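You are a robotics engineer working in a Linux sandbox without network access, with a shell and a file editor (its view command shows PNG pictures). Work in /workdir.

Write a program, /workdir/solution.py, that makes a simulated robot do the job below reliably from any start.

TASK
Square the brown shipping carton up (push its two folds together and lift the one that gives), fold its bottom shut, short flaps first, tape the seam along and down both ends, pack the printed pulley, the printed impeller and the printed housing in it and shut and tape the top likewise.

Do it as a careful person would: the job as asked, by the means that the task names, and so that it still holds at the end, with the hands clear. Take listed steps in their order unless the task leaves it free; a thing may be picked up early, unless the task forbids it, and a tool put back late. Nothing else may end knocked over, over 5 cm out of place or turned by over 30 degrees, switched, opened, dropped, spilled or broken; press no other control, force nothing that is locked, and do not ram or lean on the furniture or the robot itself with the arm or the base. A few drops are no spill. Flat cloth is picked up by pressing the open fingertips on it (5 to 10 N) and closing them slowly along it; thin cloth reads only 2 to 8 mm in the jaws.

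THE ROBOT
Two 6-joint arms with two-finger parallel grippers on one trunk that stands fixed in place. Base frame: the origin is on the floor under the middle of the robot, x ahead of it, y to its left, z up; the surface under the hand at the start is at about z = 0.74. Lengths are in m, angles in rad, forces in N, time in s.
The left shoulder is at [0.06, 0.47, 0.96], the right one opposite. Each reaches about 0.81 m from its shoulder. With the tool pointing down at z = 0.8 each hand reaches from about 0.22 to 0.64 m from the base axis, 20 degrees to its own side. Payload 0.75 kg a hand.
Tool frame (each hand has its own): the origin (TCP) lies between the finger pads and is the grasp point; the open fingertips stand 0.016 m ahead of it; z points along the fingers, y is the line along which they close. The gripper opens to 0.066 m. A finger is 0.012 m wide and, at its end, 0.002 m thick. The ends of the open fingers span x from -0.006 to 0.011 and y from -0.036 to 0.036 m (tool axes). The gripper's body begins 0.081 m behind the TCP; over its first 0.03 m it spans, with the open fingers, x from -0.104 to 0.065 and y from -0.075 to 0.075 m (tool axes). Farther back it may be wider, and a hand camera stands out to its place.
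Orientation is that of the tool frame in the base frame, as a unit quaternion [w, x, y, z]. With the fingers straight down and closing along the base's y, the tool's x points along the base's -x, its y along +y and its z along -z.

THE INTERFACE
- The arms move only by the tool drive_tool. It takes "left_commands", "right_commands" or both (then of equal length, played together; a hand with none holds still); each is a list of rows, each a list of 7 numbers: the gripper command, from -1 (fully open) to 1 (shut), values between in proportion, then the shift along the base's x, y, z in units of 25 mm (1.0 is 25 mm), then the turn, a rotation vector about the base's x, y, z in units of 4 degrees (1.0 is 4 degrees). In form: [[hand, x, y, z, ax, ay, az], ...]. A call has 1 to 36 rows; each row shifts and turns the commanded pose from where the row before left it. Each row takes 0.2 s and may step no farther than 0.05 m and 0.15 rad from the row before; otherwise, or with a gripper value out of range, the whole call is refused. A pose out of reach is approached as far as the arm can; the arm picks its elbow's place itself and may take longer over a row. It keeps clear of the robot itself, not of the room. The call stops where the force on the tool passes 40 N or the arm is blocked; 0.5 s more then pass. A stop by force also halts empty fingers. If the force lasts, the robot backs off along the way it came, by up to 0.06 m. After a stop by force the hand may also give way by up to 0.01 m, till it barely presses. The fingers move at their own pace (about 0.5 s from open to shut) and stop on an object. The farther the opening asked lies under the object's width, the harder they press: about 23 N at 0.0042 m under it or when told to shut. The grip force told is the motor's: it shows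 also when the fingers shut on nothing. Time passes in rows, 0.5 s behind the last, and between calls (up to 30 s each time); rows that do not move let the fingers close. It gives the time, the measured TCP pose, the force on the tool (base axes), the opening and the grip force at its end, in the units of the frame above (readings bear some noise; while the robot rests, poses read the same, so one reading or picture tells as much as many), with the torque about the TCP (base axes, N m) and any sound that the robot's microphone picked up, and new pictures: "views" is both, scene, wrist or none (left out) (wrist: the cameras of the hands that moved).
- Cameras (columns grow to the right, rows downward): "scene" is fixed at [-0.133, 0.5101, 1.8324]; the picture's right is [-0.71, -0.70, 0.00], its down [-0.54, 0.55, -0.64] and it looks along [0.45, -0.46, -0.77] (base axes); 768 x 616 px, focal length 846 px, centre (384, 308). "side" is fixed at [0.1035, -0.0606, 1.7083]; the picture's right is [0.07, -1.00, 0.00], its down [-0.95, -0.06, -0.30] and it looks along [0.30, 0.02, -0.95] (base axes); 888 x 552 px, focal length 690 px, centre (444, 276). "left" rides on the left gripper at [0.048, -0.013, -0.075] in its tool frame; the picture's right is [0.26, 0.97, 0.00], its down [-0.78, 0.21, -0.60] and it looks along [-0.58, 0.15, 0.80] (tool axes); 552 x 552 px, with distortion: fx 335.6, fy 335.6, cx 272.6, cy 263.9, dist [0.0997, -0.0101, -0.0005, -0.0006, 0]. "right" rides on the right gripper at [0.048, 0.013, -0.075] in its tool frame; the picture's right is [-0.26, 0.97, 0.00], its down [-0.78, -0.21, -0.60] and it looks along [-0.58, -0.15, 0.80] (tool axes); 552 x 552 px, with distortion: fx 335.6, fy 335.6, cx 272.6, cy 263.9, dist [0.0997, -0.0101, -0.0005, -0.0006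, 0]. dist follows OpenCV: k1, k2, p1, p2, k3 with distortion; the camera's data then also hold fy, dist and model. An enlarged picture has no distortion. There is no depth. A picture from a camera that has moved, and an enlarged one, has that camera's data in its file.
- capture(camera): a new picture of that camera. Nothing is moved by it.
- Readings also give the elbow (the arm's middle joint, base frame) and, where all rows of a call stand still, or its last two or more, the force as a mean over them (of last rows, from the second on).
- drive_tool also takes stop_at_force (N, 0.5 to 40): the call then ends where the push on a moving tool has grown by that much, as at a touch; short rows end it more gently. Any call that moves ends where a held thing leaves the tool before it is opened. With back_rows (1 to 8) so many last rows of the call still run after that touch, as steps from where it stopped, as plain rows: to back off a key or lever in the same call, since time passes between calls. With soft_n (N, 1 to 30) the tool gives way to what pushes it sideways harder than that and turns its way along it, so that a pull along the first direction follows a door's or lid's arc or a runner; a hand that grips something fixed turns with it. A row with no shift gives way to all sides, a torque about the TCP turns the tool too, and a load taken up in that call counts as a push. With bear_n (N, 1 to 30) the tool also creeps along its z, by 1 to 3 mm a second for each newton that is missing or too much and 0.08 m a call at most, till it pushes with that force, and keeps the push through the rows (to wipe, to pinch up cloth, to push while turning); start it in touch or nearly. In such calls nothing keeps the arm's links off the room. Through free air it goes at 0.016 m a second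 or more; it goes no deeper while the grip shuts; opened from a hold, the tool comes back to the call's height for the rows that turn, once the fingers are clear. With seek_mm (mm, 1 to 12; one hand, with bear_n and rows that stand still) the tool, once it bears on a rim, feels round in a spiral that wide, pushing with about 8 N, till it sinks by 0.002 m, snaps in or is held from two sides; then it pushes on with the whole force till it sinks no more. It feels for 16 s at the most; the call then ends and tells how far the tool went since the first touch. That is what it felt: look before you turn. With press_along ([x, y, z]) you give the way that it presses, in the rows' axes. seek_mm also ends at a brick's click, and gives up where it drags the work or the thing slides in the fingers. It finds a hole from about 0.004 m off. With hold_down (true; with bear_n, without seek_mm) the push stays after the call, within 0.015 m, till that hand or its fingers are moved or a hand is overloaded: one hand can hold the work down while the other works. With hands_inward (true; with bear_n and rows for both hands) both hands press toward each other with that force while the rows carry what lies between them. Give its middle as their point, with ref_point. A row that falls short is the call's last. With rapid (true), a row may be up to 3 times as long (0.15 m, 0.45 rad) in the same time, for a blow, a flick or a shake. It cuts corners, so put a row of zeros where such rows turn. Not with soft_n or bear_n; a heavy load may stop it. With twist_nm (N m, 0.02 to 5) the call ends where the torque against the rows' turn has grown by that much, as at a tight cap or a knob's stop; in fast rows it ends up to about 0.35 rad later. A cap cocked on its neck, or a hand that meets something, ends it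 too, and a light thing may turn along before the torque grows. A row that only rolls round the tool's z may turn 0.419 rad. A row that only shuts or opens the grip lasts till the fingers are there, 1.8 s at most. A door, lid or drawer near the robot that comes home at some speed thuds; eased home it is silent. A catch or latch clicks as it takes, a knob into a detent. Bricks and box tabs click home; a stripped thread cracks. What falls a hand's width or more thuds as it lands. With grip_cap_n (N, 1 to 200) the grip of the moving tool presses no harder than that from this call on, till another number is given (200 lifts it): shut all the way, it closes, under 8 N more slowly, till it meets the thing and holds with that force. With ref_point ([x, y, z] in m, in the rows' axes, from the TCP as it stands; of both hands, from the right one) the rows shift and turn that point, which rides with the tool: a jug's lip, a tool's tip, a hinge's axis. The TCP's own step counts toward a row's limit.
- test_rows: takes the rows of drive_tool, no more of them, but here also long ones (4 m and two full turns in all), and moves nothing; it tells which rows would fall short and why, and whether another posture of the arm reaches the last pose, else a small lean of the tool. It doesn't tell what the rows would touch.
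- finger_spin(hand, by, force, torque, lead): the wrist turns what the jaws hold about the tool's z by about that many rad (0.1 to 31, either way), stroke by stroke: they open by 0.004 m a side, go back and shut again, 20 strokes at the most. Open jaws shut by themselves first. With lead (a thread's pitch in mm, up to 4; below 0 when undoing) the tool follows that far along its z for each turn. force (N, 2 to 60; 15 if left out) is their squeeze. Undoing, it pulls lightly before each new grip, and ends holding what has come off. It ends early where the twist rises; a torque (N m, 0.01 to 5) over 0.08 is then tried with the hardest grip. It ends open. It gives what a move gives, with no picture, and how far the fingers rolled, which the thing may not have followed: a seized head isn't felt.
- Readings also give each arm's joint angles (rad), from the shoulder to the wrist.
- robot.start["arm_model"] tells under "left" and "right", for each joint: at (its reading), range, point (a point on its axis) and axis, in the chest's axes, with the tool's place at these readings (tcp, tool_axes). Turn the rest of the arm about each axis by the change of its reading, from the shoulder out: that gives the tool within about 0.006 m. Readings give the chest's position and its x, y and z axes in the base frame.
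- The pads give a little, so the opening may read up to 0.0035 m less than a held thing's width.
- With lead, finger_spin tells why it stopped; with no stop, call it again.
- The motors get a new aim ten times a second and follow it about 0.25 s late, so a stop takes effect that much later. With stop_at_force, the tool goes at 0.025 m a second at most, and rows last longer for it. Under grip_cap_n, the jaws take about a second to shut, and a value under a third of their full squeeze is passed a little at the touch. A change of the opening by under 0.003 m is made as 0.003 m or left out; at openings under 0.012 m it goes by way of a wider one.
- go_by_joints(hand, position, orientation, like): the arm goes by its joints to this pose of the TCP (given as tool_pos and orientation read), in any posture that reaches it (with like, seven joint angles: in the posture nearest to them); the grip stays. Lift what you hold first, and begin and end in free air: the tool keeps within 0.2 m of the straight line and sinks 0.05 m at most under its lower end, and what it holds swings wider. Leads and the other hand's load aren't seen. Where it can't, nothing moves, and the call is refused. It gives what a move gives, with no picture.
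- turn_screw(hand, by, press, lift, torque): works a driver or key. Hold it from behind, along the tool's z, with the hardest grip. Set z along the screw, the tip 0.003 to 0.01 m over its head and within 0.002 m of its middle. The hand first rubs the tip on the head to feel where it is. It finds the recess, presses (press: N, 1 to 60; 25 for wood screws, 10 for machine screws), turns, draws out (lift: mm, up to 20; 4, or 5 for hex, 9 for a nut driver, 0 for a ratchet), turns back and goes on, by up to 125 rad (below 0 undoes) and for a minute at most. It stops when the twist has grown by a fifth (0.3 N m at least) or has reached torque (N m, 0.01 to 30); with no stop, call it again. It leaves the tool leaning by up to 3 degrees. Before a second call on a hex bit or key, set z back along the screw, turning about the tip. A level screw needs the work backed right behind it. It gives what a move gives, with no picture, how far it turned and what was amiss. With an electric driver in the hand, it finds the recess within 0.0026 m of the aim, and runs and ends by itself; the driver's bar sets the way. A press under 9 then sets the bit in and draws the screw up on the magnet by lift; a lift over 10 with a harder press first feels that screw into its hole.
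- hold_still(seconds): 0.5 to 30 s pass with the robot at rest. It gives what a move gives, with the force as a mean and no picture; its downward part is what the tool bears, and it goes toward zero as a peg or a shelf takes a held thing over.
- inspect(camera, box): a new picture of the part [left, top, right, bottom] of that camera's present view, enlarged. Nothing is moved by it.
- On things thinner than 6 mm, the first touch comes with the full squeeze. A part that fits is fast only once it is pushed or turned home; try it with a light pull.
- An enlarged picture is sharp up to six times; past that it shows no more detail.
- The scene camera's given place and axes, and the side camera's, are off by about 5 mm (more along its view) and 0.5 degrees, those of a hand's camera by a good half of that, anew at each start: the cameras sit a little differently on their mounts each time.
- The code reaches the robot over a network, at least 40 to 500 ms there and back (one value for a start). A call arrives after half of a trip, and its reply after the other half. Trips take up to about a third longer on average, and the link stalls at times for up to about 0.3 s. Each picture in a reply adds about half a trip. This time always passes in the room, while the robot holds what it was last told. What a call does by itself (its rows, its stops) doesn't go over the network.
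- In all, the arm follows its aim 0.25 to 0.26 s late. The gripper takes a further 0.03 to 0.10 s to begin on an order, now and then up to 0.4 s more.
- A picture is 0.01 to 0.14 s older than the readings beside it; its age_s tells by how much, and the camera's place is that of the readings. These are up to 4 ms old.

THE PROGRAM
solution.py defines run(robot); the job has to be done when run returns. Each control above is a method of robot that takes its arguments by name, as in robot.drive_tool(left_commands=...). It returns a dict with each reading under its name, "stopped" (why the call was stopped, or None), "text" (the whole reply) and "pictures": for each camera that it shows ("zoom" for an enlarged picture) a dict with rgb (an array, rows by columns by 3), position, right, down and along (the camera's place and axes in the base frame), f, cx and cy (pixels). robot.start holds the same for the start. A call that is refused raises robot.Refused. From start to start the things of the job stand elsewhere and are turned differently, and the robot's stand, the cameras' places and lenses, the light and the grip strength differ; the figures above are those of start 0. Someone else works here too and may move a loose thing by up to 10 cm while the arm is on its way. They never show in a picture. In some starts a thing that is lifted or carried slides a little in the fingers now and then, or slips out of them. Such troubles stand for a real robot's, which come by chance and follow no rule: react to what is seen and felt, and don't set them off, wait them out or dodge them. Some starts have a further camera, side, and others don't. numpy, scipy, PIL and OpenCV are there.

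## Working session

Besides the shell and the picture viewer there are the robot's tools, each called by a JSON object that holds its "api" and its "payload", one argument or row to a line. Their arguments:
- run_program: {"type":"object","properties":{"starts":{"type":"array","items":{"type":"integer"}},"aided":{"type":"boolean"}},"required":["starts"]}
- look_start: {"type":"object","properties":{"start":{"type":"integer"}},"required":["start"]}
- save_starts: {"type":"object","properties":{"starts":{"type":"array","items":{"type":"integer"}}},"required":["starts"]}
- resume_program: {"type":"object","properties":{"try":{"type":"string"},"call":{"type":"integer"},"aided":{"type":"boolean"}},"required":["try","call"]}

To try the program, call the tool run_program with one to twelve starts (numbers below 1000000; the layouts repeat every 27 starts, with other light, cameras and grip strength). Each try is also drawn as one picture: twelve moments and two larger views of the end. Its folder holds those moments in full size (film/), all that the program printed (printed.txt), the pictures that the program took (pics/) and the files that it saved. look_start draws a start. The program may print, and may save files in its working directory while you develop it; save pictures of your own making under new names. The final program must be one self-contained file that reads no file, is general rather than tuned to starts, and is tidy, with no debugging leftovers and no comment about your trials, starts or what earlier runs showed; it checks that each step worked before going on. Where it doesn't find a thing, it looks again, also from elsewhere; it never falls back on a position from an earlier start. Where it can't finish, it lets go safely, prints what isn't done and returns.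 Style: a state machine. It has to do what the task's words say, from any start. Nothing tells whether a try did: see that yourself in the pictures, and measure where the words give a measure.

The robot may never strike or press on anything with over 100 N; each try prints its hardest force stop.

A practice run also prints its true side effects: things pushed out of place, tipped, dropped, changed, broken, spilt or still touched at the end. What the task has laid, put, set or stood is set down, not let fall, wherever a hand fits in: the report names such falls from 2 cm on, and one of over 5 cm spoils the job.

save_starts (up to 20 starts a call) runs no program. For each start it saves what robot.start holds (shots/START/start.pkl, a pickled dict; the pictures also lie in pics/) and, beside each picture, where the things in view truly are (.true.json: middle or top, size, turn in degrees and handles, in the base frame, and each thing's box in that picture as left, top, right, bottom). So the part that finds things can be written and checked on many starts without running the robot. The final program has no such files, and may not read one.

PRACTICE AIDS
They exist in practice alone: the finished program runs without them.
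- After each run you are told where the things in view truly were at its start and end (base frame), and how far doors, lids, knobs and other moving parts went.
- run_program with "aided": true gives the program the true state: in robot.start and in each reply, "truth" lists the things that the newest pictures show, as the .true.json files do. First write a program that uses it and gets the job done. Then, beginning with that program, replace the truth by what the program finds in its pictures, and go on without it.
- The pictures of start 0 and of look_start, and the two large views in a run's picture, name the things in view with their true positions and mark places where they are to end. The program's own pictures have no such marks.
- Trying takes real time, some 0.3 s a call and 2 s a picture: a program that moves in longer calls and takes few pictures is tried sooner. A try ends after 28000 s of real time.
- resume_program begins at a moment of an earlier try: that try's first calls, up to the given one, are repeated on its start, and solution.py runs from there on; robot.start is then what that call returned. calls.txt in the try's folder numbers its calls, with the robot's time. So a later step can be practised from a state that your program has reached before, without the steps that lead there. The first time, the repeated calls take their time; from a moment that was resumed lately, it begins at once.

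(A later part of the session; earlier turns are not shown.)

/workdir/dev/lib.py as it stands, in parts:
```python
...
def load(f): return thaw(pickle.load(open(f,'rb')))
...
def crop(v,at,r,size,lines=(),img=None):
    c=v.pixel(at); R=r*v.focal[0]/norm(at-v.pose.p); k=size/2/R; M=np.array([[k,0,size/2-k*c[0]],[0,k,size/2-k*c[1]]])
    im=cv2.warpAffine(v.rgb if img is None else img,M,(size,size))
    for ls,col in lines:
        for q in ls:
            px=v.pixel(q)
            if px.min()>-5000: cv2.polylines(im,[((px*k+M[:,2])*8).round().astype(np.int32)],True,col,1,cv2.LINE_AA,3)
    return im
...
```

View /tmp/o.png

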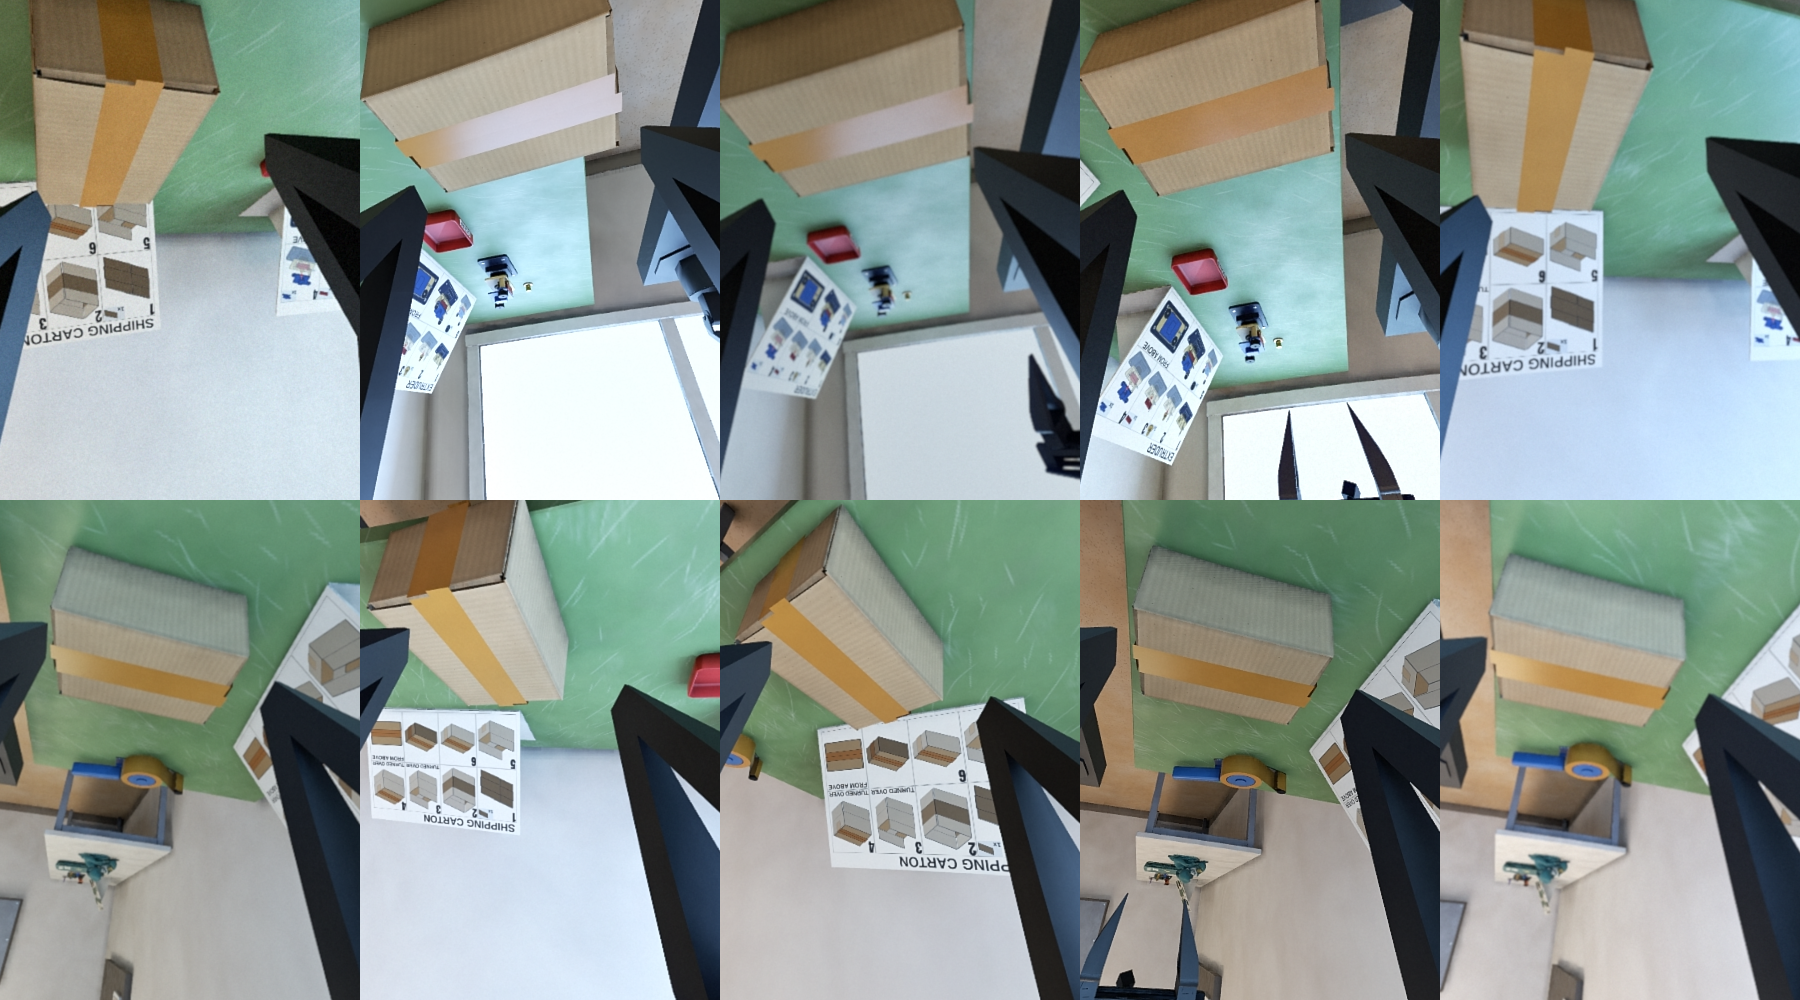

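{"api": "run_program", "payload": {
  "starts": [407,408,409,410,411,412]
}}

```text
start 407: the program ran to its end; ended at 1046 s after 600 calls; force stops 0; side effects: none; picture: runs/086_start407/film.png
truly, at the start (base frame, m): brown shipping carton middle [0.371, -0.084, 0.742], turned -113.0 degrees; printed pulley middle [0.502, 0.217, 0.755], turned 21.0 degrees; brown shipping carton inside top [0.33, -0.067, 0.818], turned -113.0 degrees; printed impeller middle [0.377, 0.141, 0.754], turned -66.0 degrees; printed housing middle [0.481, 0.116, 0.757], turned 53.0 degrees; brown shipping carton left wall middle [0.385, -0.052, 0.748], turned to 2.0 degrees (shut 90.0, open 0.0); brown shipping carton left bottom flap middle [0.307, -0.019, 0.748], turned to 0.0 degrees (shut 90.0, open 0.0); brown shipping carton front bottom flap middle [0.29, -0.05, 0.742], turned to 0.0 degrees (shut 90.0, open 0.0); brown shipping carton left top flap middle [0.463, -0.085, 0.748], turned to 0.0 degrees (shut 90.0, open 0.0); brown shipping carton back wall middle [0.313, -0.222, 0.751], turned to 178.0 degrees (shut 90.0, open 0.0); brown shipping carton front top flap middle [0.453, -0.119, 0.742], turned to 0.0 degrees (shut 90.0, open 0.0); brown shipping carton back bottom flap middle [0.231, -0.188, 0.751], turned to 0.0 degrees (shut 90.0, open 0.0); brown shipping carton back top flap middle [0.395, -0.257, 0.751], turned to 0.0 degrees (shut 90.0, open 0.0); leaflet middle [0.711, -0.085, 0.873], turned -90.0 degrees; red scrap tray middle [0.49, 0.38, 0.754], turned -90.0 degrees
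truly, at the end (base frame, m): brown shipping carton middle [0.378, 0.03, 0.793], turned 1.0 degrees; thumb nut middle [0.424, 0.587, 0.834], turned -90.0 degrees; extruder cover middle [0.44, 0.63, 0.831], turned -90.0 degrees; idler lever middle [0.422, 0.628, 0.811], turned -90.0 degrees; blue tape gun middle [0.453, -0.459, 0.769], turned 7.0 degrees; red scrap tray middle [0.49, 0.38, 0.754], turned -90.0 degrees
truly, parts that move: brown shipping carton left wall turns from 90 (shut) to 0 (open) degrees: 2 at the start, 2 to 135 on the way, 87.4 at the end; brown shipping carton left bottom flap turns from 90 (shut) to 0 (open) degrees: 0 at the start, 0 to 169.6 on the way, 89.7 at the end; brown shipping carton front bottom flap turns from 90 (shut) to 0 (open) degrees: 0 at the start, -0.6 to 90.4 on the way, 90 at the end; brown shipping carton left top flap turns from 90 (shut) to 0 (open) degrees: 0 at the start, 0 to 167.5 on the way, 90.2 at the end; brown shipping carton back wall turns from 90 (shut) to 0 (open) degrees: 178 at the start, 45 to 178 on the way, 92.6 at the end; brown shipping carton front top flap turns from 90 (shut) to 0 (open) degrees: 0 at the start, -91.2 to 90.4 on the way, 90.3 at the end; brown shipping carton back bottom flap turns from 90 (shut) to 0 (open) degrees: 0 at the start, 0 to 90.3 on the way, 89.9 at the end; brown shipping carton back top flap turns from 90 (shut) to 0 (open) degrees: 0 at the start, -92.2 to 90.3 on the way, 90.1 at the end
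The carton is packed and taped shut.

start 408: the program ran to its end; ended at 1018 s after 604 calls; force stops 0; side effects: none; picture: runs/086_start408/film.png
truly, at the start (base frame, m): brown shipping carton middle [0.387, -0.104, 0.742], turned -77.0 degrees; printed pulley middle [0.503, 0.069, 0.755], turned 65.0 degrees; brown shipping carton inside top [0.344, -0.114, 0.818], turned -77.0 degrees; printed impeller middle [0.555, 0.166, 0.754], turned -107.0 degrees; printed housing middle [0.356, 0.099, 0.757], turned -172.0 degrees; brown shipping carton back wall middle [0.42, -0.25, 0.751], turned to 178.0 degrees (shut 90.0, open 0.0); brown shipping carton back top flap middle [0.507, -0.23, 0.751], turned to 0.0 degrees (shut 90.0, open 0.0); brown shipping carton back bottom flap middle [0.333, -0.269, 0.751], turned to 0.0 degrees (shut 90.0, open 0.0); brown shipping carton front top flap middle [0.474, -0.084, 0.742], turned to 0.0 degrees (shut 90.0, open 0.0); brown shipping carton left wall middle [0.38, -0.069, 0.748], turned to 2.0 degrees (shut 90.0, open 0.0); brown shipping carton front bottom flap middle [0.301, -0.123, 0.742], turned to 0.0 degrees (shut 90.0, open 0.0); brown shipping carton left top flap middle [0.462, -0.051, 0.748], turned to 0.0 degrees (shut 90.0, open 0.0); brown shipping carton left bottom flap middle [0.297, -0.088, 0.748], turned to 0.0 degrees (shut 90.0, open 0.0); leaflet middle [0.689, -0.121, 0.873], turned -87.0 degrees; blue tape gun middle [0.526, -0.553, 0.769], turned 6.0 degrees; red scrap tray middle [0.54, 0.33, 0.754], turned -90.0 degrees
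truly, at the end (base frame, m): brown shipping carton middle [0.384, 0.032, 0.793], turned 0.0 degrees; blue tape gun middle [0.534, -0.558, 0.769], turned 4.0 degrees
truly, parts that move: brown shipping carton back wall turns from 90 (shut) to 0 (open) degrees: 178 at the start, 45 to 178 on the way, 92.6 at the end; brown shipping carton back top flap turns from 90 (shut) to 0 (open) degrees: 0 at the start, -92.9 to 90.3 on the way, 90.1 at the end; brown shipping carton back bottom flap turns from 90 (shut) to 0 (open) degrees: 0 at the start, 0 to 90.4 on the way, 90 at the end; brown shipping carton front top flap turns from 90 (shut) to 0 (open) degrees: 0 at the start, -92.2 to 90.4 on the way, 90.3 at the end; brown shipping carton left wall turns from 90 (shut) to 0 (open) degrees: 2 at the start, 2 to 135 on the way, 87.4 at the end; brown shipping carton front bottom flap turns from 90 (shut) to 0 (open) degrees: 0 at the start, 0 to 90.4 on the way, 90 at the end; brown shipping carton left top flap turns from 90 (shut) to 0 (open) degrees: 0 at the start, -0.8 to 168.8 on the way, 90 at the end; brown shipping carton left bottom flap turns from 90 (shut) to 0 (open) degrees: 0 at the start, 0 to 171.1 on the way, 89.7 at the end
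The carton is packed and taped shut.

start 409: the program ran to its end; ended at 941 s after 602 calls; force stops 0; side effects: none; picture: runs/086_start409/film.png
truly, at the start (base frame, m): brown shipping carton middle [0.382, -0.112, 0.742], turned -118.0 degrees; printed pulley middle [0.311, 0.222, 0.755], turned -98.0 degrees; brown shipping carton inside top [0.342, -0.091, 0.818], turned -118.0 degrees; printed impeller middle [0.63, 0.123, 0.754], turned -161.0 degrees; printed housing middle [0.314, 0.147, 0.757], turned -171.0 degrees; brown shipping carton left wall middle [0.398, -0.081, 0.748], turned to 2.0 degrees (shut 90.0, open 0.0); brown shipping carton back wall middle [0.312, -0.244, 0.751], turned to 178.0 degrees (shut 90.0, open 0.0); brown shipping carton front top flap middle [0.46, -0.153, 0.742], turned to 0.0 degrees (shut 90.0, open 0.0); brown shipping carton left top flap middle [0.473, -0.12, 0.748], turned to 0.0 degrees (shut 90.0, open 0.0); brown shipping carton back top flap middle [0.391, -0.286, 0.751], turned to 0.0 degrees (shut 90.0, open 0.0); brown shipping carton front bottom flap middle [0.303, -0.07, 0.742], turned to 0.0 degrees (shut 90.0, open 0.0); brown shipping carton left bottom flap middle [0.323, -0.041, 0.748], turned to 0.0 degrees (shut 90.0, open 0.0); brown shipping carton right wall middle [0.295, -0.276, 0.744], turned to 2.0 degrees (shut 90.0, open 0.0); brown shipping carton back bottom flap middle [0.233, -0.203, 0.751], turned to 0.0 degrees (shut 90.0, open 0.0); brown shipping carton right top flap middle [0.371, -0.315, 0.744], turned to -0.0 degrees (shut 90.0, open 0.0); brown shipping carton right bottom flap middle [0.22, -0.236, 0.744], turned to -0.0 degrees (shut 90.0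, open 0.0)
truly, at the end (base frame, m): brown shipping carton middle [0.394, -0.118, 0.792], turned -179.0 degrees; thumb nut middle [0.424, 0.587, 0.834], turned -90.0 degrees; extruder cover middle [0.44, 0.63, 0.831], turned -90.0 degrees; idler lever middle [0.422, 0.628, 0.811], turned -90.0 degrees; worn drive gear middle [0.44, 0.63, 0.808], turned 90.0 degrees; blue tape gun middle [0.439, -0.453, 0.769], turned 15.0 degrees; red scrap tray middle [0.49, 0.38, 0.754], turned -90.0 degrees
truly, parts that move: brown shipping carton left wall turns from 90 (shut) to 0 (open) degrees: 2 at the start, 2 to 135 on the way, 87.4 at the end; brown shipping carton back wall turns from 90 (shut) to 0 (open) degrees: 178 at the start, 45 to 178 on the way, 92.6 at the end; brown shipping carton front top flap turns from 90 (shut) to 0 (open) degrees: 0 at the start, -92.3 to 90.3 on the way, 90.2 at the end; brown shipping carton left top flap turns from 90 (shut) to 0 (open) degrees: 0 at the start, 0 to 168.4 on the way, 90.1 at the end; brown shipping carton back top flap turns from 90 (shut) to 0 (open) degrees: 0 at the start, -91.4 to 90.4 on the way, 90.3 at the end; brown shipping carton front bottom flap turns from 90 (shut) to 0 (open) degrees: 0 at the start, 0 to 90.3 on the way, 90 at the end; brown shipping carton left bottom flap turns from 90 (shut) to 0 (open) degrees: 0 at the start, 0 to 170.4 on the way, 89.7 at the end; brown shipping carton right wall turns from 90 (shut) to 0 (open) degrees: 2 at the start, 2 to 90.3 on the way, 87.4 at the end
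The carton is packed and taped shut.

start 410: the program ran to its end; ended at 966 s after 603 calls; force stops 0; side effects: none; picture: runs/086_start410/film.png
truly, at the start (base frame, m): brown shipping carton middle [0.326, -0.105, 0.742], turned -92.0 degrees; printed pulley middle [0.591, 0.166, 0.755], turned 69.0 degrees; brown shipping carton inside top [0.282, -0.104, 0.818], turned -92.0 degrees; printed impeller middle [0.383, 0.114, 0.754], turned 49.0 degrees; printed housing middle [0.497, 0.113, 0.757], turned -180.0 degrees; brown shipping carton back wall middle [0.322, -0.255, 0.751], turned to 178.0 degrees (shut 90.0, open 0.0); brown shipping carton left wall middle [0.327, -0.07, 0.748], turned to 2.0 degrees (shut 90.0, open 0.0); brown shipping carton back bottom flap middle [0.233, -0.252, 0.751], turned to 0.0 degrees (shut 90.0, open 0.0); brown shipping carton front bottom flap middle [0.238, -0.102, 0.742], turned to 0.0 degrees (shut 90.0, open 0.0); brown shipping carton left bottom flap middle [0.242, -0.067, 0.748], turned to 0.0 degrees (shut 90.0, open 0.0); brown shipping carton back top flap middle [0.411, -0.257, 0.751], turned to 0.0 degrees (shut 90.0, open 0.0); brown shipping carton front top flap middle [0.415, -0.108, 0.742], turned to 0.0 degrees (shut 90.0, open 0.0); brown shipping carton left top flap middle [0.412, -0.072, 0.748], turned to 0.0 degrees (shut 90.0, open 0.0); brown shipping carton right wall middle [0.321, -0.29, 0.744], turned to 2.0 degrees (shut 90.0, open 0.0); brown shipping carton right bottom flap middle [0.236, -0.287, 0.744], turned to -0.0 degrees (shut 90.0, open 0.0); brown shipping carton right top flap middle [0.406, -0.292, 0.744], turned to -0.0 degrees (shut 90.0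, open 0.0)
truly, at the end (base frame, m): brown shipping carton middle [0.384, 0.035, 0.793], turned 1.0 degrees; thumb nut middle [0.424, 0.587, 0.834], turned -90.0 degrees; extruder cover middle [0.44, 0.63, 0.831], turned -90.0 degrees; idler lever middle [0.422, 0.628, 0.811], turned -90.0 degrees; blue tape gun middle [0.425, -0.469, 0.769], turned 22.0 degrees; red scrap tray middle [0.49, 0.38, 0.754], turned -90.0 degrees
truly, parts that move: brown shipping carton back wall turns from 90 (shut) to 0 (open) degrees: 178 at the start, 45 to 178 on the way, 92.6 at the end; brown shipping carton left wall turns from 90 (shut) to 0 (open) degrees: 2 at the start, 2 to 135 on the way, 87.4 at the end; brown shipping carton back bottom flap turns from 90 (shut) to 0 (open) degrees: 0 at the start, 0 to 90.3 on the way, 90 at the end; brown shipping carton front bottom flap turns from 90 (shut) to 0 (open) degrees: 0 at the start, -0.9 to 90.3 on the way, 90 at the end; brown shipping carton left bottom flap turns from 90 (shut) to 0 (open) degrees: 0 at the start, 0 to 170.5 on the way, 89.8 at the end; brown shipping carton back top flap turns from 90 (shut) to 0 (open) degrees: 0 at the start, -91.4 to 90.3 on the way, 90.1 at the end; brown shipping carton front top flap turns from 90 (shut) to 0 (open) degrees: 0 at the start, -91.2 to 90.4 on the way, 90.3 at the end; brown shipping carton left top flap turns from 90 (shut) to 0 (open) degrees: 0 at the start, -0.9 to 166 on the way, 90 at the end
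The carton is packed and taped shut.

start 411: the program ran to its end; ended at 1033 s after 620 calls; force stops 0; side effects: none; picture: runs/086_start411/film.png
truly, at the start (base frame, m): brown shipping carton middle [0.341, -0.196, 0.742], turned -88.0 degrees; printed pulley middle [0.315, 0.016, 0.755], turned -24.0 degrees; brown shipping carton inside top [0.296, -0.197, 0.818], turned -88.0 degrees; printed impeller middle [0.503, 0.063, 0.754], turned 159.0 degrees; printed housing middle [0.609, -0.134, 0.757], turned -112.0 degrees; brown shipping carton left bottom flap middle [0.255, -0.164, 0.748], turned to 0.0 degrees (shut 90.0, open 0.0); brown shipping carton left wall middle [0.34, -0.161, 0.748], turned to 2.0 degrees (shut 90.0, open 0.0); brown shipping carton front bottom flap middle [0.252, -0.199, 0.742], turned to 0.0 degrees (shut 90.0, open 0.0); brown shipping carton left top flap middle [0.424, -0.158, 0.748], turned to 0.0 degrees (shut 90.0, open 0.0); brown shipping carton back wall middle [0.345, -0.346, 0.751], turned to 178.0 degrees (shut 90.0, open 0.0); brown shipping carton back bottom flap middle [0.256, -0.349, 0.751], turned to 0.0 degrees (shut 90.0, open 0.0); brown shipping carton back top flap middle [0.434, -0.343, 0.751], turned to 0.0 degrees (shut 90.0, open 0.0); brown shipping carton front top flap middle [0.429, -0.193, 0.742], turned to 0.0 degrees (shut 90.0, open 0.0); brown shipping carton right wall middle [0.346, -0.381, 0.744], turned to 2.0 degrees (shut 90.0, open 0.0); brown shipping carton right bottom flap middle [0.261, -0.384, 0.744], turned to -0.0 degrees (shut 90.0, open 0.0); brown shipping carton right top flap middle [0.431, -0.378, 0.744], turned to -0.0 degrees (shut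 90.0, open 0.0)
truly, at the end (base frame, m): brown shipping carton middle [0.384, 0.037, 0.793], turned 1.0 degrees; thumb nut middle [0.474, 0.437, 0.834], turned -90.0 degrees; idler lever middle [0.472, 0.478, 0.811], turned -90.0 degrees; extruder cover middle [0.49, 0.48, 0.831], turned -90.0 degrees
truly, parts that move: brown shipping carton left bottom flap turns from 90 (shut) to 0 (open) degrees: 0 at the start, 0 to 169.5 on the way, 89.8 at the end; brown shipping carton left wall turns from 90 (shut) to 0 (open) degrees: 2 at the start, 2 to 135 on the way, 87.4 at the end; brown shipping carton front bottom flap turns from 90 (shut) to 0 (open) degrees: 0 at the start, -0.5 to 90.4 on the way, 90 at the end; brown shipping carton left top flap turns from 90 (shut) to 0 (open) degrees: 0 at the start, 0 to 167.5 on the way, 90.1 at the end; brown shipping carton back wall turns from 90 (shut) to 0 (open) degrees: 178 at the start, 45 to 178 on the way, 92.6 at the end; brown shipping carton back bottom flap turns from 90 (shut) to 0 (open) degrees: 0 at the start, 0 to 90.4 on the way, 89.9 at the end; brown shipping carton back top flap turns from 90 (shut) to 0 (open) degrees: 0 at the start, -93.2 to 90.3 on the way, 90.1 at the end; brown shipping carton front top flap turns from 90 (shut) to 0 (open) degrees: 0 at the start, -89.2 to 90.4 on the way, 90.3 at the end
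The carton is packed and taped shut.

start 412: the program ran to its end; ended at 954 s after 640 calls; force stops 1, the hardest at 40 N; side effects: none; picture: runs/086_start412/film.png
truly, at the start (base frame, m): brown shipping carton middle [0.38, -0.184, 0.742], turned -110.0 degrees; printed pulley middle [0.32, 0.052, 0.755], turned -162.0 degrees; brown shipping carton inside top [0.338, -0.169, 0.818], turned -110.0 degrees; printed impeller middle [0.424, 0.144, 0.754], turned 61.0 degrees; printed housing middle [0.417, 0.045, 0.757], turned 117.0 degrees; brown shipping carton back top flap middle [0.414, -0.355, 0.751], turned to 0.0 degrees (shut 90.0, open 0.0); brown shipping carton left bottom flap middle [0.312, -0.122, 0.748], turned to 0.0 degrees (shut 90.0, open 0.0); brown shipping carton right top flap middle [0.398, -0.387, 0.744], turned to -0.0 degrees (shut 90.0, open 0.0); brown shipping carton back wall middle [0.33, -0.325, 0.751], turned to 178.0 degrees (shut 90.0, open 0.0); brown shipping carton front top flap middle [0.464, -0.214, 0.742], turned to 0.0 degrees (shut 90.0, open 0.0); brown shipping carton left top flap middle [0.472, -0.179, 0.748], turned to 0.0 degrees (shut 90.0, open 0.0); brown shipping carton left wall middle [0.392, -0.151, 0.748], turned to 2.0 degrees (shut 90.0, open 0.0); blue tape gun middle [0.439, -0.512, 0.769], turned 19.0 degrees; brown shipping carton front bottom flap middle [0.297, -0.154, 0.742], turned to 0.0 degrees (shut 90.0, open 0.0); brown shipping carton back bottom flap middle [0.246, -0.295, 0.751], turned to 0.0 degrees (shut 90.0, open 0.0); leaflet middle [0.678, -0.141, 0.873], turned -77.0 degrees
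truly, at the end (base frame, m): brown shipping carton middle [0.395, -0.122, 0.793], turned -178.0 degrees; thumb nut middle [0.424, 0.537, 0.834], turned -90.0 degrees; extruder cover middle [0.44, 0.58, 0.831], turned -90.0 degrees; worn drive gear middle [0.44, 0.58, 0.808], turned 90.0 degrees; blue tape gun middle [0.446, -0.512, 0.769], turned 19.0 degrees; red scrap tray middle [0.49, 0.33, 0.754], turned -90.0 degrees
truly, parts that move: brown shipping carton back top flap turns from 90 (shut) to 0 (open) degrees: 0 at the start, -91.3 to 90.3 on the way, 90.3 at the end; brown shipping carton left bottom flap turns from 90 (shut) to 0 (open) degrees: 0 at the start, 0 to 168.2 on the way, 89.7 at the end; brown shipping carton right top flap turns from 90 (shut) to 0 (open) degrees: -0 at the start, -0 to 170.1 on the way, 90.2 at the end; brown shipping carton back wall turns from 90 (shut) to 0 (open) degrees: 178 at the start, 45 to 178 on the way, 92.6 at the end; brown shipping carton front top flap turns from 90 (shut) to 0 (open) degrees: 0 at the start, -91.2 to 90.3 on the way, 90.2 at the end; brown shipping carton left top flap turns from 90 (shut) to 0 (open) degrees: 0 at the start, 0 to 168.6 on the way, 90.1 at the end; brown shipping carton left wall turns from 90 (shut) to 0 (open) degrees: 2 at the start, 2 to 135 on the way, 87.4 at the end; brown shipping carton front bottom flap turns from 90 (shut) to 0 (open) degrees: 0 at the start, 0 to 90.4 on the way, 89.9 at the end
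square_up: stopped in row 4 (right hand): the force on the tool passed its limit at 40 N (the readings are from after the stop); the commanded pose is now the measured one
The carton is packed and taped shut.
```

```bash
cd /workdir; for d in runs/086_*; do echo $d; cat $d/printed.txt; done
```

```text
runs/086_start407
The carton is packed and taped shut.
runs/086_start408
The carton is packed and taped shut.
runs/086_start409
The carton is packed and taped shut.
runs/086_start410
The carton is packed and taped shut.
runs/086_start411
The carton is packed and taped shut.
runs/086_start412
square_up: stopped in row 4 (right hand): the force on the tool passed its limit at 40 N (the readings are from after the stop); the commanded pose is now the measured one
The carton is packed and taped shut.
```

```bash
cd /workdir && cat > dev/ends.py <<'E'
import sys,glob,json,numpy as np
from PIL import Image,ImageDraw
ds=sorted(glob.glob('/workdir/runs/%s_*'%sys.argv[1])); S=300
W=Image.new('RGB',(S*7,S*len(ds)))
for i,d in enumerate(ds):
    P=sorted(glob.glob(d+'/pics/*.png')); num=[int(p.split('/')[-1][:3]) for p in P]; cam=[p.split('_')[-1][:-4] for p in P]
    gaps=[k for k in range(1,len(P)) if num[k]-num[k-1]>40]   # first picture after each taping
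    pick=[]
    for g in (gaps[0],gaps[-1]):
        k=next(k for k in range(g,len(P)) if cam[k]=='left'); pick.append([P[k],P[k+1],P[k+2]])
    inside=[P[k] for k in range(gaps[0],gaps[-1]) if cam[k]=='left' and json.load(open(P[k][:-4]+'.json'))['position'][2]>1.05 and cam[k+1]!='right' and num[k+1]-num[k]>1 and json.load(open(P[k][:-4]+'.json'))['along'][2]<-.9]
    for j,x in enumerate(pick[0]+inside[-1:]+pick[1]):
        im=Image.open(x).convert('RGB'); 
        if 'scene' in x: w,h=im.size; im=im.crop((w//2-230,h//2-230,w//2+230,h//2+230))
        im=im.resize((S,S),Image.LANCZOS); ImageDraw.Draw(im).text((3,3),d[-3:]+' '+x.split('/')[-1],fill=(255,255,0)); W.paste(im,(S*j,S*i))
W.save('/tmp/o.png')
E
python dev/ends.py 086
```

```text
(no output)
```

View /tmp/o.png

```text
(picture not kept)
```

{"api": "run_program", "payload": {
  "starts": [413,414,415,416,417,418]
}}

```text
start 413: the program ran to its end; ended at 1013 s after 611 calls; force stops 0; side effects: none; picture: runs/087_start413/film.png
truly, at the start (base frame, m): brown shipping carton middle [0.37, -0.192, 0.742], turned -77.0 degrees; printed pulley middle [0.347, 0.063, 0.755], turned 49.0 degrees; brown shipping carton inside top [0.327, -0.202, 0.818], turned -77.0 degrees; printed impeller middle [0.438, 0.003, 0.754], turned -7.0 degrees; printed housing middle [0.486, 0.107, 0.757], turned -153.0 degrees; brown shipping carton back wall middle [0.403, -0.338, 0.751], turned to 178.0 degrees (shut 90.0, open 0.0); brown shipping carton right wall middle [0.411, -0.373, 0.744], turned to 2.0 degrees (shut 90.0, open 0.0); brown shipping carton back top flap middle [0.49, -0.319, 0.751], turned to 0.0 degrees (shut 90.0, open 0.0); brown shipping carton back bottom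 flap middle [0.316, -0.358, 0.751], turned to 0.0 degrees (shut 90.0, open 0.0); brown shipping carton right top flap middle [0.493, -0.354, 0.744], turned to -0.0 degrees (shut 90.0, open 0.0); brown shipping carton right bottom flap middle [0.328, -0.391, 0.744], turned to -0.0 degrees (shut 90.0, open 0.0); brown shipping carton front top flap middle [0.457, -0.173, 0.742], turned to 0.0 degrees (shut 90.0, open 0.0); brown shipping carton front bottom flap middle [0.283, -0.212, 0.742], turned to 0.0 degrees (shut 90.0, open 0.0); brown shipping carton left wall middle [0.362, -0.158, 0.748], turned to 2.0 degrees (shut 90.0, open 0.0); brown shipping carton left bottom flap middle [0.28, -0.176, 0.748], turned to 0.0 degrees (shut 90.0, open 0.0); brown shipping carton left top flap middle [0.445, -0.139, 0.748], turned to 0.0 degrees (shut 90.0, open 0.0)
truly, at the end (base frame, m): brown shipping carton middle [0.378, 0.033, 0.793], turned 0.0 degrees; thumb nut middle [0.424, 0.487, 0.834], turned -90.0 degrees; extruder cover middle [0.44, 0.53, 0.831], turned -90.0 degrees; idler lever middle [0.422, 0.528, 0.811], turned -90.0 degrees; worn drive gear middle [0.44, 0.53, 0.808], turned 90.0 degrees
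truly, parts that move: brown shipping carton back wall turns from 90 (shut) to 0 (open) degrees: 178 at the start, 45 to 178 on the way, 92.6 at the end; brown shipping carton right wall turns from 90 (shut) to 0 (open) degrees: 2 at the start, 2 to 135 on the way, 87.4 at the end; brown shipping carton back top flap turns from 90 (shut) to 0 (open) degrees: 0 at the start, -90.5 to 90.3 on the way, 90.1 at the end; brown shipping carton back bottom flap turns from 90 (shut) to 0 (open) degrees: 0 at the start, 0 to 90.3 on the way, 89.9 at the end; brown shipping carton right top flap turns from 90 (shut) to 0 (open) degrees: -0 at the start, -0 to 171.1 on the way, 90 at the end; brown shipping carton right bottom flap turns from 90 (shut) to 0 (open) degrees: -0 at the start, -0 to 172 on the way, 89.7 at the end; brown shipping carton front top flap turns from 90 (shut) to 0 (open) degrees: 0 at the start, -90.6 to 90.4 on the way, 90.3 at the end; brown shipping carton front bottom flap turns from 90 (shut) to 0 (open) degrees: 0 at the start, -0.8 to 90.4 on the way, 90 at the end
The carton is packed and taped shut.

start 414: the program ran to its end; ended at 1050 s after 607 calls; force stops 0; side effects: none; picture: runs/087_start414/film.png
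truly, at the start (base frame, m): brown shipping carton middle [0.351, -0.098, 0.742], turned -66.0 degrees; printed pulley middle [0.345, 0.164, 0.755], turned 134.0 degrees; brown shipping carton inside top [0.31, -0.117, 0.818], turned -66.0 degrees; printed impeller middle [0.436, 0.129, 0.754], turned -96.0 degrees; printed housing middle [0.55, 0.179, 0.757], turned 20.0 degrees; brown shipping carton left wall middle [0.336, -0.066, 0.748], turned to 2.0 degrees (shut 90.0, open 0.0); brown shipping carton left bottom flap middle [0.259, -0.101, 0.748], turned to 0.0 degrees (shut 90.0, open 0.0); brown shipping carton front bottom flap middle [0.27, -0.135, 0.742], turned to 0.0 degrees (shut 90.0, open 0.0); brown shipping carton left top flap middle [0.414, -0.031, 0.748], turned to 0.0 degrees (shut 90.0, open 0.0); brown shipping carton back wall middle [0.412, -0.235, 0.751], turned to 178.0 degrees (shut 90.0, open 0.0); brown shipping carton front top flap middle [0.432, -0.062, 0.742], turned to 0.0 degrees (shut 90.0, open 0.0); brown shipping carton back bottom flap middle [0.331, -0.271, 0.751], turned to 0.0 degrees (shut 90.0, open 0.0); brown shipping carton back top flap middle [0.493, -0.199, 0.751], turned to 0.0 degrees (shut 90.0, open 0.0); brown shipping carton right wall middle [0.427, -0.267, 0.744], turned to 2.0 degrees (shut 90.0, open 0.0); brown shipping carton right bottom flap middle [0.349, -0.302, 0.744], turned to -0.0 degrees (shut 90.0, open 0.0); brown shipping carton right top flap middle [0.504, -0.232, 0.744], turned to -0.0 degrees (shut 90.0, open 0.0)
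truly, at the end (base frame, m): brown shipping carton middle [0.381, 0.027, 0.793], turned 0.0 degrees; thumb nut middle [0.424, 0.587, 0.834], turned -90.0 degrees; extruder cover middle [0.44, 0.63, 0.831], turned -90.0 degrees; idler lever middle [0.422, 0.628, 0.811], turned -90.0 degrees; blue tape gun middle [0.422, -0.466, 0.769], turned 25.0 degrees; worn drive gear middle [0.44, 0.63, 0.808], turned 90.0 degrees; red scrap tray middle [0.49, 0.38, 0.754], turned -90.0 degrees
truly, parts that move: brown shipping carton left wall turns from 90 (shut) to 0 (open) degrees: 2 at the start, 2 to 135 on the way, 87.4 at the end; brown shipping carton left bottom flap turns from 90 (shut) to 0 (open) degrees: 0 at the start, 0 to 169.9 on the way, 89.8 at the end; brown shipping carton front bottom flap turns from 90 (shut) to 0 (open) degrees: 0 at the start, -0.6 to 90.4 on the way, 90 at the end; brown shipping carton left top flap turns from 90 (shut) to 0 (open) degrees: 0 at the start, -1 to 167.8 on the way, 90 at the end; brown shipping carton back wall turns from 90 (shut) to 0 (open) degrees: 178 at the start, 45 to 178 on the way, 92.6 at the end; brown shipping carton front top flap turns from 90 (shut) to 0 (open) degrees: 0 at the start, -90.4 to 90.4 on the way, 90.3 at the end; brown shipping carton back bottom flap turns from 90 (shut) to 0 (open) degrees: 0 at the start, 0 to 90.3 on the way, 89.8 at the end; brown shipping carton back top flap turns from 90 (shut) to 0 (open) degrees: 0 at the start, -92.4 to 90.4 on the way, 90.1 at the end
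The carton is packed and taped shut.

start 415: the program ran to its end; ended at 1044 s after 620 calls; force stops 0; side effects: none; picture: runs/087_start415/film.png
truly, at the start (base frame, m): brown shipping carton middle [0.38, -0.083, 0.742], turned -96.0 degrees; printed pulley middle [0.309, 0.114, 0.755], turned -43.0 degrees; brown shipping carton inside top [0.335, -0.079, 0.818], turned -96.0 degrees; printed impeller middle [0.441, 0.109, 0.754], turned -164.0 degrees; printed housing middle [0.547, 0.18, 0.757], turned 124.0 degrees; brown shipping carton left wall middle [0.383, -0.049, 0.748], turned to 2.0 degrees (shut 90.0, open 0.0); brown shipping carton front bottom flap middle [0.291, -0.074, 0.742], turned to 0.0 degrees (shut 90.0, open 0.0); brown shipping carton left bottom flap middle [0.299, -0.039, 0.748], turned to 0.0 degrees (shut 90.0, open 0.0); brown shipping carton back wall middle [0.364, -0.232, 0.751], turned to 178.0 degrees (shut 90.0, open 0.0); brown shipping carton back bottom flap middle [0.275, -0.223, 0.751], turned to 0.0 degrees (shut 90.0, open 0.0); brown shipping carton left top flap middle [0.468, -0.058, 0.748], turned to 0.0 degrees (shut 90.0, open 0.0); brown shipping carton front top flap middle [0.468, -0.093, 0.742], turned to 0.0 degrees (shut 90.0, open 0.0); brown shipping carton right wall middle [0.36, -0.268, 0.744], turned to 2.0 degrees (shut 90.0, open 0.0); brown shipping carton right bottom flap middle [0.276, -0.258, 0.744], turned to -0.0 degrees (shut 90.0, open 0.0); brown shipping carton back top flap middle [0.452, -0.242, 0.751], turned to 0.0 degrees (shut 90.0, open 0.0); brown shipping carton right top flap middle [0.444, -0.276, 0.744], turned to -0.0 degrees (shut 90.0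, open 0.0)
truly, at the end (base frame, m): brown shipping carton middle [0.381, 0.029, 0.793], turned 0.0 degrees; thumb nut middle [0.474, 0.537, 0.834], turned -90.0 degrees; idler lever middle [0.472, 0.578, 0.811], turned -90.0 degrees; extruder cover middle [0.49, 0.58, 0.831], turned -90.0 degrees; worn drive gear middle [0.49, 0.58, 0.808], turned 90.0 degrees; blue tape gun middle [0.517, -0.515, 0.769], turned 5.0 degrees
truly, parts that move: brown shipping carton left wall turns from 90 (shut) to 0 (open) degrees: 2 at the start, 2 to 135 on the way, 87.4 at the end; brown shipping carton front bottom flap turns from 90 (shut) to 0 (open) degrees: 0 at the start, -0.3 to 90.4 on the way, 90 at the end; brown shipping carton left bottom flap turns from 90 (shut) to 0 (open) degrees: 0 at the start, 0 to 171.3 on the way, 89.7 at the end; brown shipping carton back wall turns from 90 (shut) to 0 (open) degrees: 178 at the start, 45 to 178 on the way, 92.6 at the end; brown shipping carton back bottom flap turns from 90 (shut) to 0 (open) degrees: 0 at the start, 0 to 90.3 on the way, 89.9 at the end; brown shipping carton left top flap turns from 90 (shut) to 0 (open) degrees: 0 at the start, -1 to 168.2 on the way, 90.1 at the end; brown shipping carton front top flap turns from 90 (shut) to 0 (open) degrees: 0 at the start, -91.2 to 90.4 on the way, 90.3 at the end; brown shipping carton right wall turns from 90 (shut) to 0 (open) degrees: 2 at the start, 2 to 135 on the way, 87.4 at the end
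The carton is packed and taped shut.

start 416: the program ran to its end; ended at 1081 s after 642 calls; force stops 0; side effects: none; picture: runs/087_start416/film.png
truly, at the start (base frame, m): brown shipping carton middle [0.386, -0.096, 0.742], turned -48.0 degrees; printed pulley middle [0.46, 0.103, 0.755], turned 55.0 degrees; brown shipping carton inside top [0.353, -0.126, 0.818], turned -48.0 degrees; printed impeller middle [0.309, 0.117, 0.754], turned -144.0 degrees; printed housing middle [0.292, 0.227, 0.757], turned 65.0 degrees; brown shipping carton front bottom flap middle [0.32, -0.156, 0.742], turned to 0.0 degrees (shut 90.0, open 0.0); brown shipping carton back bottom flap middle [0.421, -0.267, 0.751], turned to 0.0 degrees (shut 90.0, open 0.0); brown shipping carton left bottom flap middle [0.3, -0.127, 0.748], turned to 0.0 degrees (shut 90.0, open 0.0); brown shipping carton back wall middle [0.487, -0.208, 0.751], turned to 178.0 degrees (shut 90.0, open 0.0); brown shipping carton left wall middle [0.363, -0.07, 0.748], turned to 2.0 degrees (shut 90.0, open 0.0); brown shipping carton right bottom flap middle [0.447, -0.291, 0.744], turned to -0.0 degrees (shut 90.0, open 0.0); brown shipping carton right wall middle [0.51, -0.234, 0.744], turned to 2.0 degrees (shut 90.0, open 0.0); brown shipping carton front top flap middle [0.452, -0.037, 0.742], turned to 0.0 degrees (shut 90.0, open 0.0); brown shipping carton back top flap middle [0.553, -0.148, 0.751], turned to 0.0 degrees (shut 90.0, open 0.0); brown shipping carton left top flap middle [0.426, -0.013, 0.748], turned to 0.0 degrees (shut 90.0, open 0.0); brown shipping carton right top flap middle [0.573, -0.177, 0.744], turned to -0.0 degrees (shut 90.0, open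 0.0)
truly, at the end (base frame, m): brown shipping carton middle [0.387, -0.121, 0.793], turned -179.0 degrees; thumb nut middle [0.424, 0.587, 0.834], turned -90.0 degrees; extruder cover middle [0.44, 0.63, 0.831], turned -90.0 degrees; idler lever middle [0.422, 0.628, 0.811], turned -90.0 degrees; worn drive gear middle [0.44, 0.63, 0.808], turned 90.0 degrees; blue tape gun middle [0.501, -0.481, 0.769], turned 8.0 degrees; red scrap tray middle [0.49, 0.38, 0.754], turned -90.0 degrees
truly, parts that move: brown shipping carton front bottom flap turns from 90 (shut) to 0 (open) degrees: 0 at the start, -2 to 90.4 on the way, 90 at the end; brown shipping carton back bottom flap turns from 90 (shut) to 0 (open) degrees: 0 at the start, -1.5 to 90.3 on the way, 89.8 at the end; brown shipping carton left bottom flap turns from 90 (shut) to 0 (open) degrees: 0 at the start, 0 to 171.4 on the way, 89.7 at the end; brown shipping carton back wall turns from 90 (shut) to 0 (open) degrees: 178 at the start, 45 to 178 on the way, 92.6 at the end; brown shipping carton left wall turns from 90 (shut) to 0 (open) degrees: 2 at the start, 2 to 135 on the way, 87.4 at the end; brown shipping carton right bottom flap turns from 90 (shut) to 0 (open) degrees: -0 at the start, -0 to 170.4 on the way, 89.7 at the end; brown shipping carton right wall turns from 90 (shut) to 0 (open) degrees: 2 at the start, 2 to 135 on the way, 87.4 at the end; brown shipping carton front top flap turns from 90 (shut) to 0 (open) degrees: 0 at the start, -91 to 90.3 on the way, 90.2 at the end
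fold_long: a flap does not follow the fingers
The carton is packed and taped shut.

start 417: the program ran to its end; ended at 1032 s after 597 calls; force stops 0; side effects: none; picture: runs/087_start417/film.png
truly, at the start (base frame, m): brown shipping carton middle [0.404, -0.17, 0.742], turned -85.0 degrees; printed pulley middle [0.438, 0.029, 0.755], turned -165.0 degrees; brown shipping carton inside top [0.36, -0.174, 0.818], turned -85.0 degrees; printed impeller middle [0.442, 0.187, 0.754], turned 86.0 degrees; printed housing middle [0.595, 0.062, 0.757], turned 142.0 degrees; brown shipping carton left wall middle [0.401, -0.135, 0.748], turned to 2.0 degrees (shut 90.0, open 0.0); brown shipping carton left bottom flap middle [0.316, -0.142, 0.748], turned to 0.0 degrees (shut 90.0, open 0.0); brown shipping carton front bottom flap middle [0.315, -0.177, 0.742], turned to 0.0 degrees (shut 90.0, open 0.0); brown shipping carton left top flap middle [0.486, -0.128, 0.748], turned to 0.0 degrees (shut 90.0, open 0.0); brown shipping carton back wall middle [0.416, -0.319, 0.751], turned to 178.0 degrees (shut 90.0, open 0.0); brown shipping carton front top flap middle [0.493, -0.162, 0.742], turned to 0.0 degrees (shut 90.0, open 0.0); brown shipping carton back bottom flap middle [0.328, -0.327, 0.751], turned to 0.0 degrees (shut 90.0, open 0.0); brown shipping carton right wall middle [0.419, -0.354, 0.744], turned to 2.0 degrees (shut 90.0, open 0.0); brown shipping carton back top flap middle [0.505, -0.312, 0.751], turned to 0.0 degrees (shut 90.0, open 0.0); brown shipping carton right bottom flap middle [0.335, -0.361, 0.744], turned to -0.0 degrees (shut 90.0, open 0.0); brown shipping carton right top flap middle [0.504, -0.347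, 0.744], turned to -0.0 degrees (shut 90.0, open 0.0)
truly, at the end (base frame, m): brown shipping carton middle [0.387, 0.033, 0.793], turned 0.0 degrees; thumb nut middle [0.474, 0.537, 0.834], turned -90.0 degrees; idler lever middle [0.472, 0.578, 0.811], turned -90.0 degrees; extruder cover middle [0.49, 0.58, 0.831], turned -90.0 degrees; blue tape gun middle [0.435, -0.514, 0.769], turned 10.0 degrees
truly, parts that move: brown shipping carton left wall turns from 90 (shut) to 0 (open) degrees: 2 at the start, 2 to 135 on the way, 87.4 at the end; brown shipping carton left bottom flap turns from 90 (shut) to 0 (open) degrees: 0 at the start, 0 to 168.7 on the way, 89.7 at the end; brown shipping carton front bottom flap turns from 90 (shut) to 0 (open) degrees: 0 at the start, 0 to 90.3 on the way, 90 at the end; brown shipping carton left top flap turns from 90 (shut) to 0 (open) degrees: 0 at the start, 0 to 167.3 on the way, 90 at the end; brown shipping carton back wall turns from 90 (shut) to 0 (open) degrees: 178 at the start, 45 to 178 on the way, 92.6 at the end; brown shipping carton front top flap turns from 90 (shut) to 0 (open) degrees: 0 at the start, -90.9 to 90.4 on the way, 90.3 at the end; brown shipping carton back bottom flap turns from 90 (shut) to 0 (open) degrees: 0 at the start, 0 to 90.3 on the way, 90 at the end; brown shipping carton right wall turns from 90 (shut) to 0 (open) degrees: 2 at the start, 2 to 135 on the way, 87.4 at the end
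The carton is packed and taped shut.

start 418: the program ran to its end; ended at 923 s after 612 calls; force stops 0; side effects: none; picture: runs/087_start418/film.png
truly, at the start (base frame, m): brown shipping carton middle [0.391, -0.135, 0.742], turned -79.0 degrees; printed pulley middle [0.497, 0.096, 0.755], turned -47.0 degrees; brown shipping carton inside top [0.347, -0.144, 0.818], turned -79.0 degrees; printed impeller middle [0.487, 0.218, 0.754], turned 96.0 degrees; printed housing middle [0.353, 0.106, 0.757], turned 162.0 degrees; brown shipping carton back wall middle [0.42, -0.282, 0.751], turned to 178.0 degrees (shut 90.0, open 0.0); brown shipping carton back bottom flap middle [0.332, -0.299, 0.751], turned to 0.0 degrees (shut 90.0, open 0.0); brown shipping carton front bottom flap middle [0.304, -0.152, 0.742], turned to 0.0 degrees (shut 90.0, open 0.0); brown shipping carton left wall middle [0.384, -0.101, 0.748], turned to 2.0 degrees (shut 90.0, open 0.0); brown shipping carton left bottom flap middle [0.301, -0.117, 0.748], turned to 0.0 degrees (shut 90.0, open 0.0); brown shipping carton right wall middle [0.426, -0.317, 0.744], turned to 2.0 degrees (shut 90.0, open 0.0); brown shipping carton right bottom flap middle [0.343, -0.333, 0.744], turned to -0.0 degrees (shut 90.0, open 0.0); brown shipping carton back top flap middle [0.507, -0.265, 0.751], turned to 0.0 degrees (shut 90.0, open 0.0); brown shipping carton front top flap middle [0.478, -0.118, 0.742], turned to 0.0 degrees (shut 90.0, open 0.0); brown shipping carton left top flap middle [0.468, -0.085, 0.748], turned to 0.0 degrees (shut 90.0, open 0.0); blue tape gun middle [0.45, -0.452, 0.769], turned -8.0 degrees
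truly, at the end (base frame, m): brown shipping carton middle [0.389, 0.034, 0.793], turned 1.0 degrees; thumb nut middle [0.424, 0.587, 0.834], turned -90.0 degrees; extruder cover middle [0.44, 0.63, 0.831], turned -90.0 degrees; idler lever middle [0.422, 0.628, 0.811], turned -90.0 degrees; blue tape gun middle [0.476, -0.456, 0.769], turned -10.0 degrees; red scrap tray middle [0.49, 0.38, 0.754], turned -90.0 degrees
truly, parts that move: brown shipping carton back wall turns from 90 (shut) to 0 (open) degrees: 178 at the start, 45 to 178 on the way, 92.6 at the end; brown shipping carton back bottom flap turns from 90 (shut) to 0 (open) degrees: 0 at the start, 0 to 90.3 on the way, 90 at the end; brown shipping carton front bottom flap turns from 90 (shut) to 0 (open) degrees: 0 at the start, -1 to 90.4 on the way, 90 at the end; brown shipping carton left wall turns from 90 (shut) to 0 (open) degrees: 2 at the start, 2 to 135 on the way, 87.4 at the end; brown shipping carton left bottom flap turns from 90 (shut) to 0 (open) degrees: 0 at the start, 0 to 171.3 on the way, 89.7 at the end; brown shipping carton right wall turns from 90 (shut) to 0 (open) degrees: 2 at the start, 2 to 135 on the way, 87.4 at the end; brown shipping carton right bottom flap turns from 90 (shut) to 0 (open) degrees: -0 at the start, -0 to 170.6 on the way, 89.7 at the end; brown shipping carton back top flap turns from 90 (shut) to 0 (open) degrees: 0 at the start, -94 to 90.4 on the way, 90.1 at the end
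The carton is packed and taped shut.
```

```bash
cd /workdir; for d in runs/087_*; do echo $d; cat $d/printed.txt; done; ls runs/086_start407/pics/*.png | sed 's/.*\///' | tr '\n' ' '
```

```text
runs/087_start413
The carton is packed and taped shut.
runs/087_start414
The carton is packed and taped shut.
runs/087_start415
The carton is packed and taped shut.
runs/087_start416
fold_long: a flap does not follow the fingers
The carton is packed and taped shut.
runs/087_start417
The carton is packed and taped shut.
runs/087_start418
The carton is packed and taped shut.
000_left.png 000_right.png 000_scene.png 000_side.png 001_left.png 001_right.png 002_left.png 002_right.png 004_left.png 004_right.png 005_left.png 005_right.png 007_left.png 007_right.png 008_left.png 008_right.png 014_scene.png 015_side.png 016_scene.png 017_side.png 019_left.png 022_left.png 024_left.png 028_right.png 030_right.png 033_right.png 036_left.png 037_right.png 038_scene.png 039_side.png 042_left.png 043_right.png 044_scene.png 045_side.png 049_left.png 050_scene.png 051_side.png 066_left.png 067_scene.png 068_side.png 071_left.png 072_scene.png 073_side.png 087_left.png 088_scene.png 089_side.png 092_left.png 093_scene.png 094_side.png 105_left.png 106_scene.png 107_side.png 109_left.png 110_right.png 111_scene.png 112_side.png 114_scene.png 115_side.png 126_left.png 127_right.png 128_scene.png 129_side.png 131_scene.png 132_side.png 160_left.png 161_right.png 162_scene.png 163_side.png 165_scene.png 166_side.png 168_scene.png 169_side.png 182_left.png 183_right.png 184_scene.png 185_side.png 187_scene.png 188_side.png 201_left.png 202_right.png 203_scene.png 204_side.png 206_scene.png 207_side.png 216_left.png 217_right.png 218_scene.png 219_side.png 221_scene.png 222_side.png 240_right.png 241_scene.png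 242_side.png 244_right.png 245_scene.png 246_side.png 249_right.png 250_scene.png 251_side.png 264_left.png 276_left.png 338_right.png 339_scene.png 340_side.png 342_left.png 343_right.png 344_scene.png 345_side.png 347_scene.png 348_side.png 350_scene.png 351_side.png 363_left.png 364_right.png 365_scene.png 366_side.png 368_scene.png 369_side.png 380_left.png 381_right.png 382_scene.png 383_side.png 386_left.png 387_scene.png 388_side.png 395_scene.png 396_side.png 405_left.png 407_left.png 408_right.png 409_scene.png 410_side.png 413_left.png 414_scene.png 415_side.png 422_scene.png 423_side.png 432_left.png 434_left.png 435_right.png 436_scene.png 437_side.png 440_left.png 441_scene.png 442_side.png 450_scene.png 451_side.png 459_left.png 461_left.png 462_right.png 463_scene.png 464_side.png 466_scene.png 467_side.png 475_left.png 476_right.png 477_scene.png 478_side.png 480_scene.png 481_side.png 492_left.png 493_right.png 494_scene.png 495_side.png 497_scene.png 498_side.png 506_left.png 507_right.png 508_scene.png 509_side.png 511_scene.png 512_side.png 528_right.png 529_scene.png 530_side.png 532_right.png 533_scene.png 534_side.png 537_right.png 538_scene.png 539_side.png 550_left.png 562_left.png 622_right.png 623_scene.png 624_side.png 626_left.png 627_right.png 628_scene.png 629_side.png 
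```

```bash
cd /workdir && cmp solution.py runs/087_start418/solution.py && cmp solution.py runs/086_start407/solution.py && echo same; python dev/ends.py 087 && cp /tmp/o.png /tmp/ends87.png; python - <<'E'
import glob
from PIL import Image,ImageDraw
ds=sorted(glob.glob('/workdir/runs/08[67]_*')); S=400
W=Image.new('RGB',(S*4,S*3))
for i,d in enumerate(ds):
    P=sorted(glob.glob(d+'/pics/*.png')); num=[int(p.split('/')[-1][:3]) for p in P]; cam=[p.split('_')[-1][:-4] for p in P]
    ks=[k for k in range(len(P)-3) if cam[k:k+3]==['left','left','right'] and num[k+1]-num[k]==2 and num[k]>300]
    x=P[ks[-1]]; im=Image.open(x).convert('RGB').resize((S,S),Image.LANCZOS); ImageDraw.Draw(im).text((3,3),d[-3:]+' '+x.split('/')[-1],fill=(255,255,0)); W.paste(im,(S*(i%4),S*(i//4)))
W.save('/tmp/inside.png')
E
```

```text
same
```

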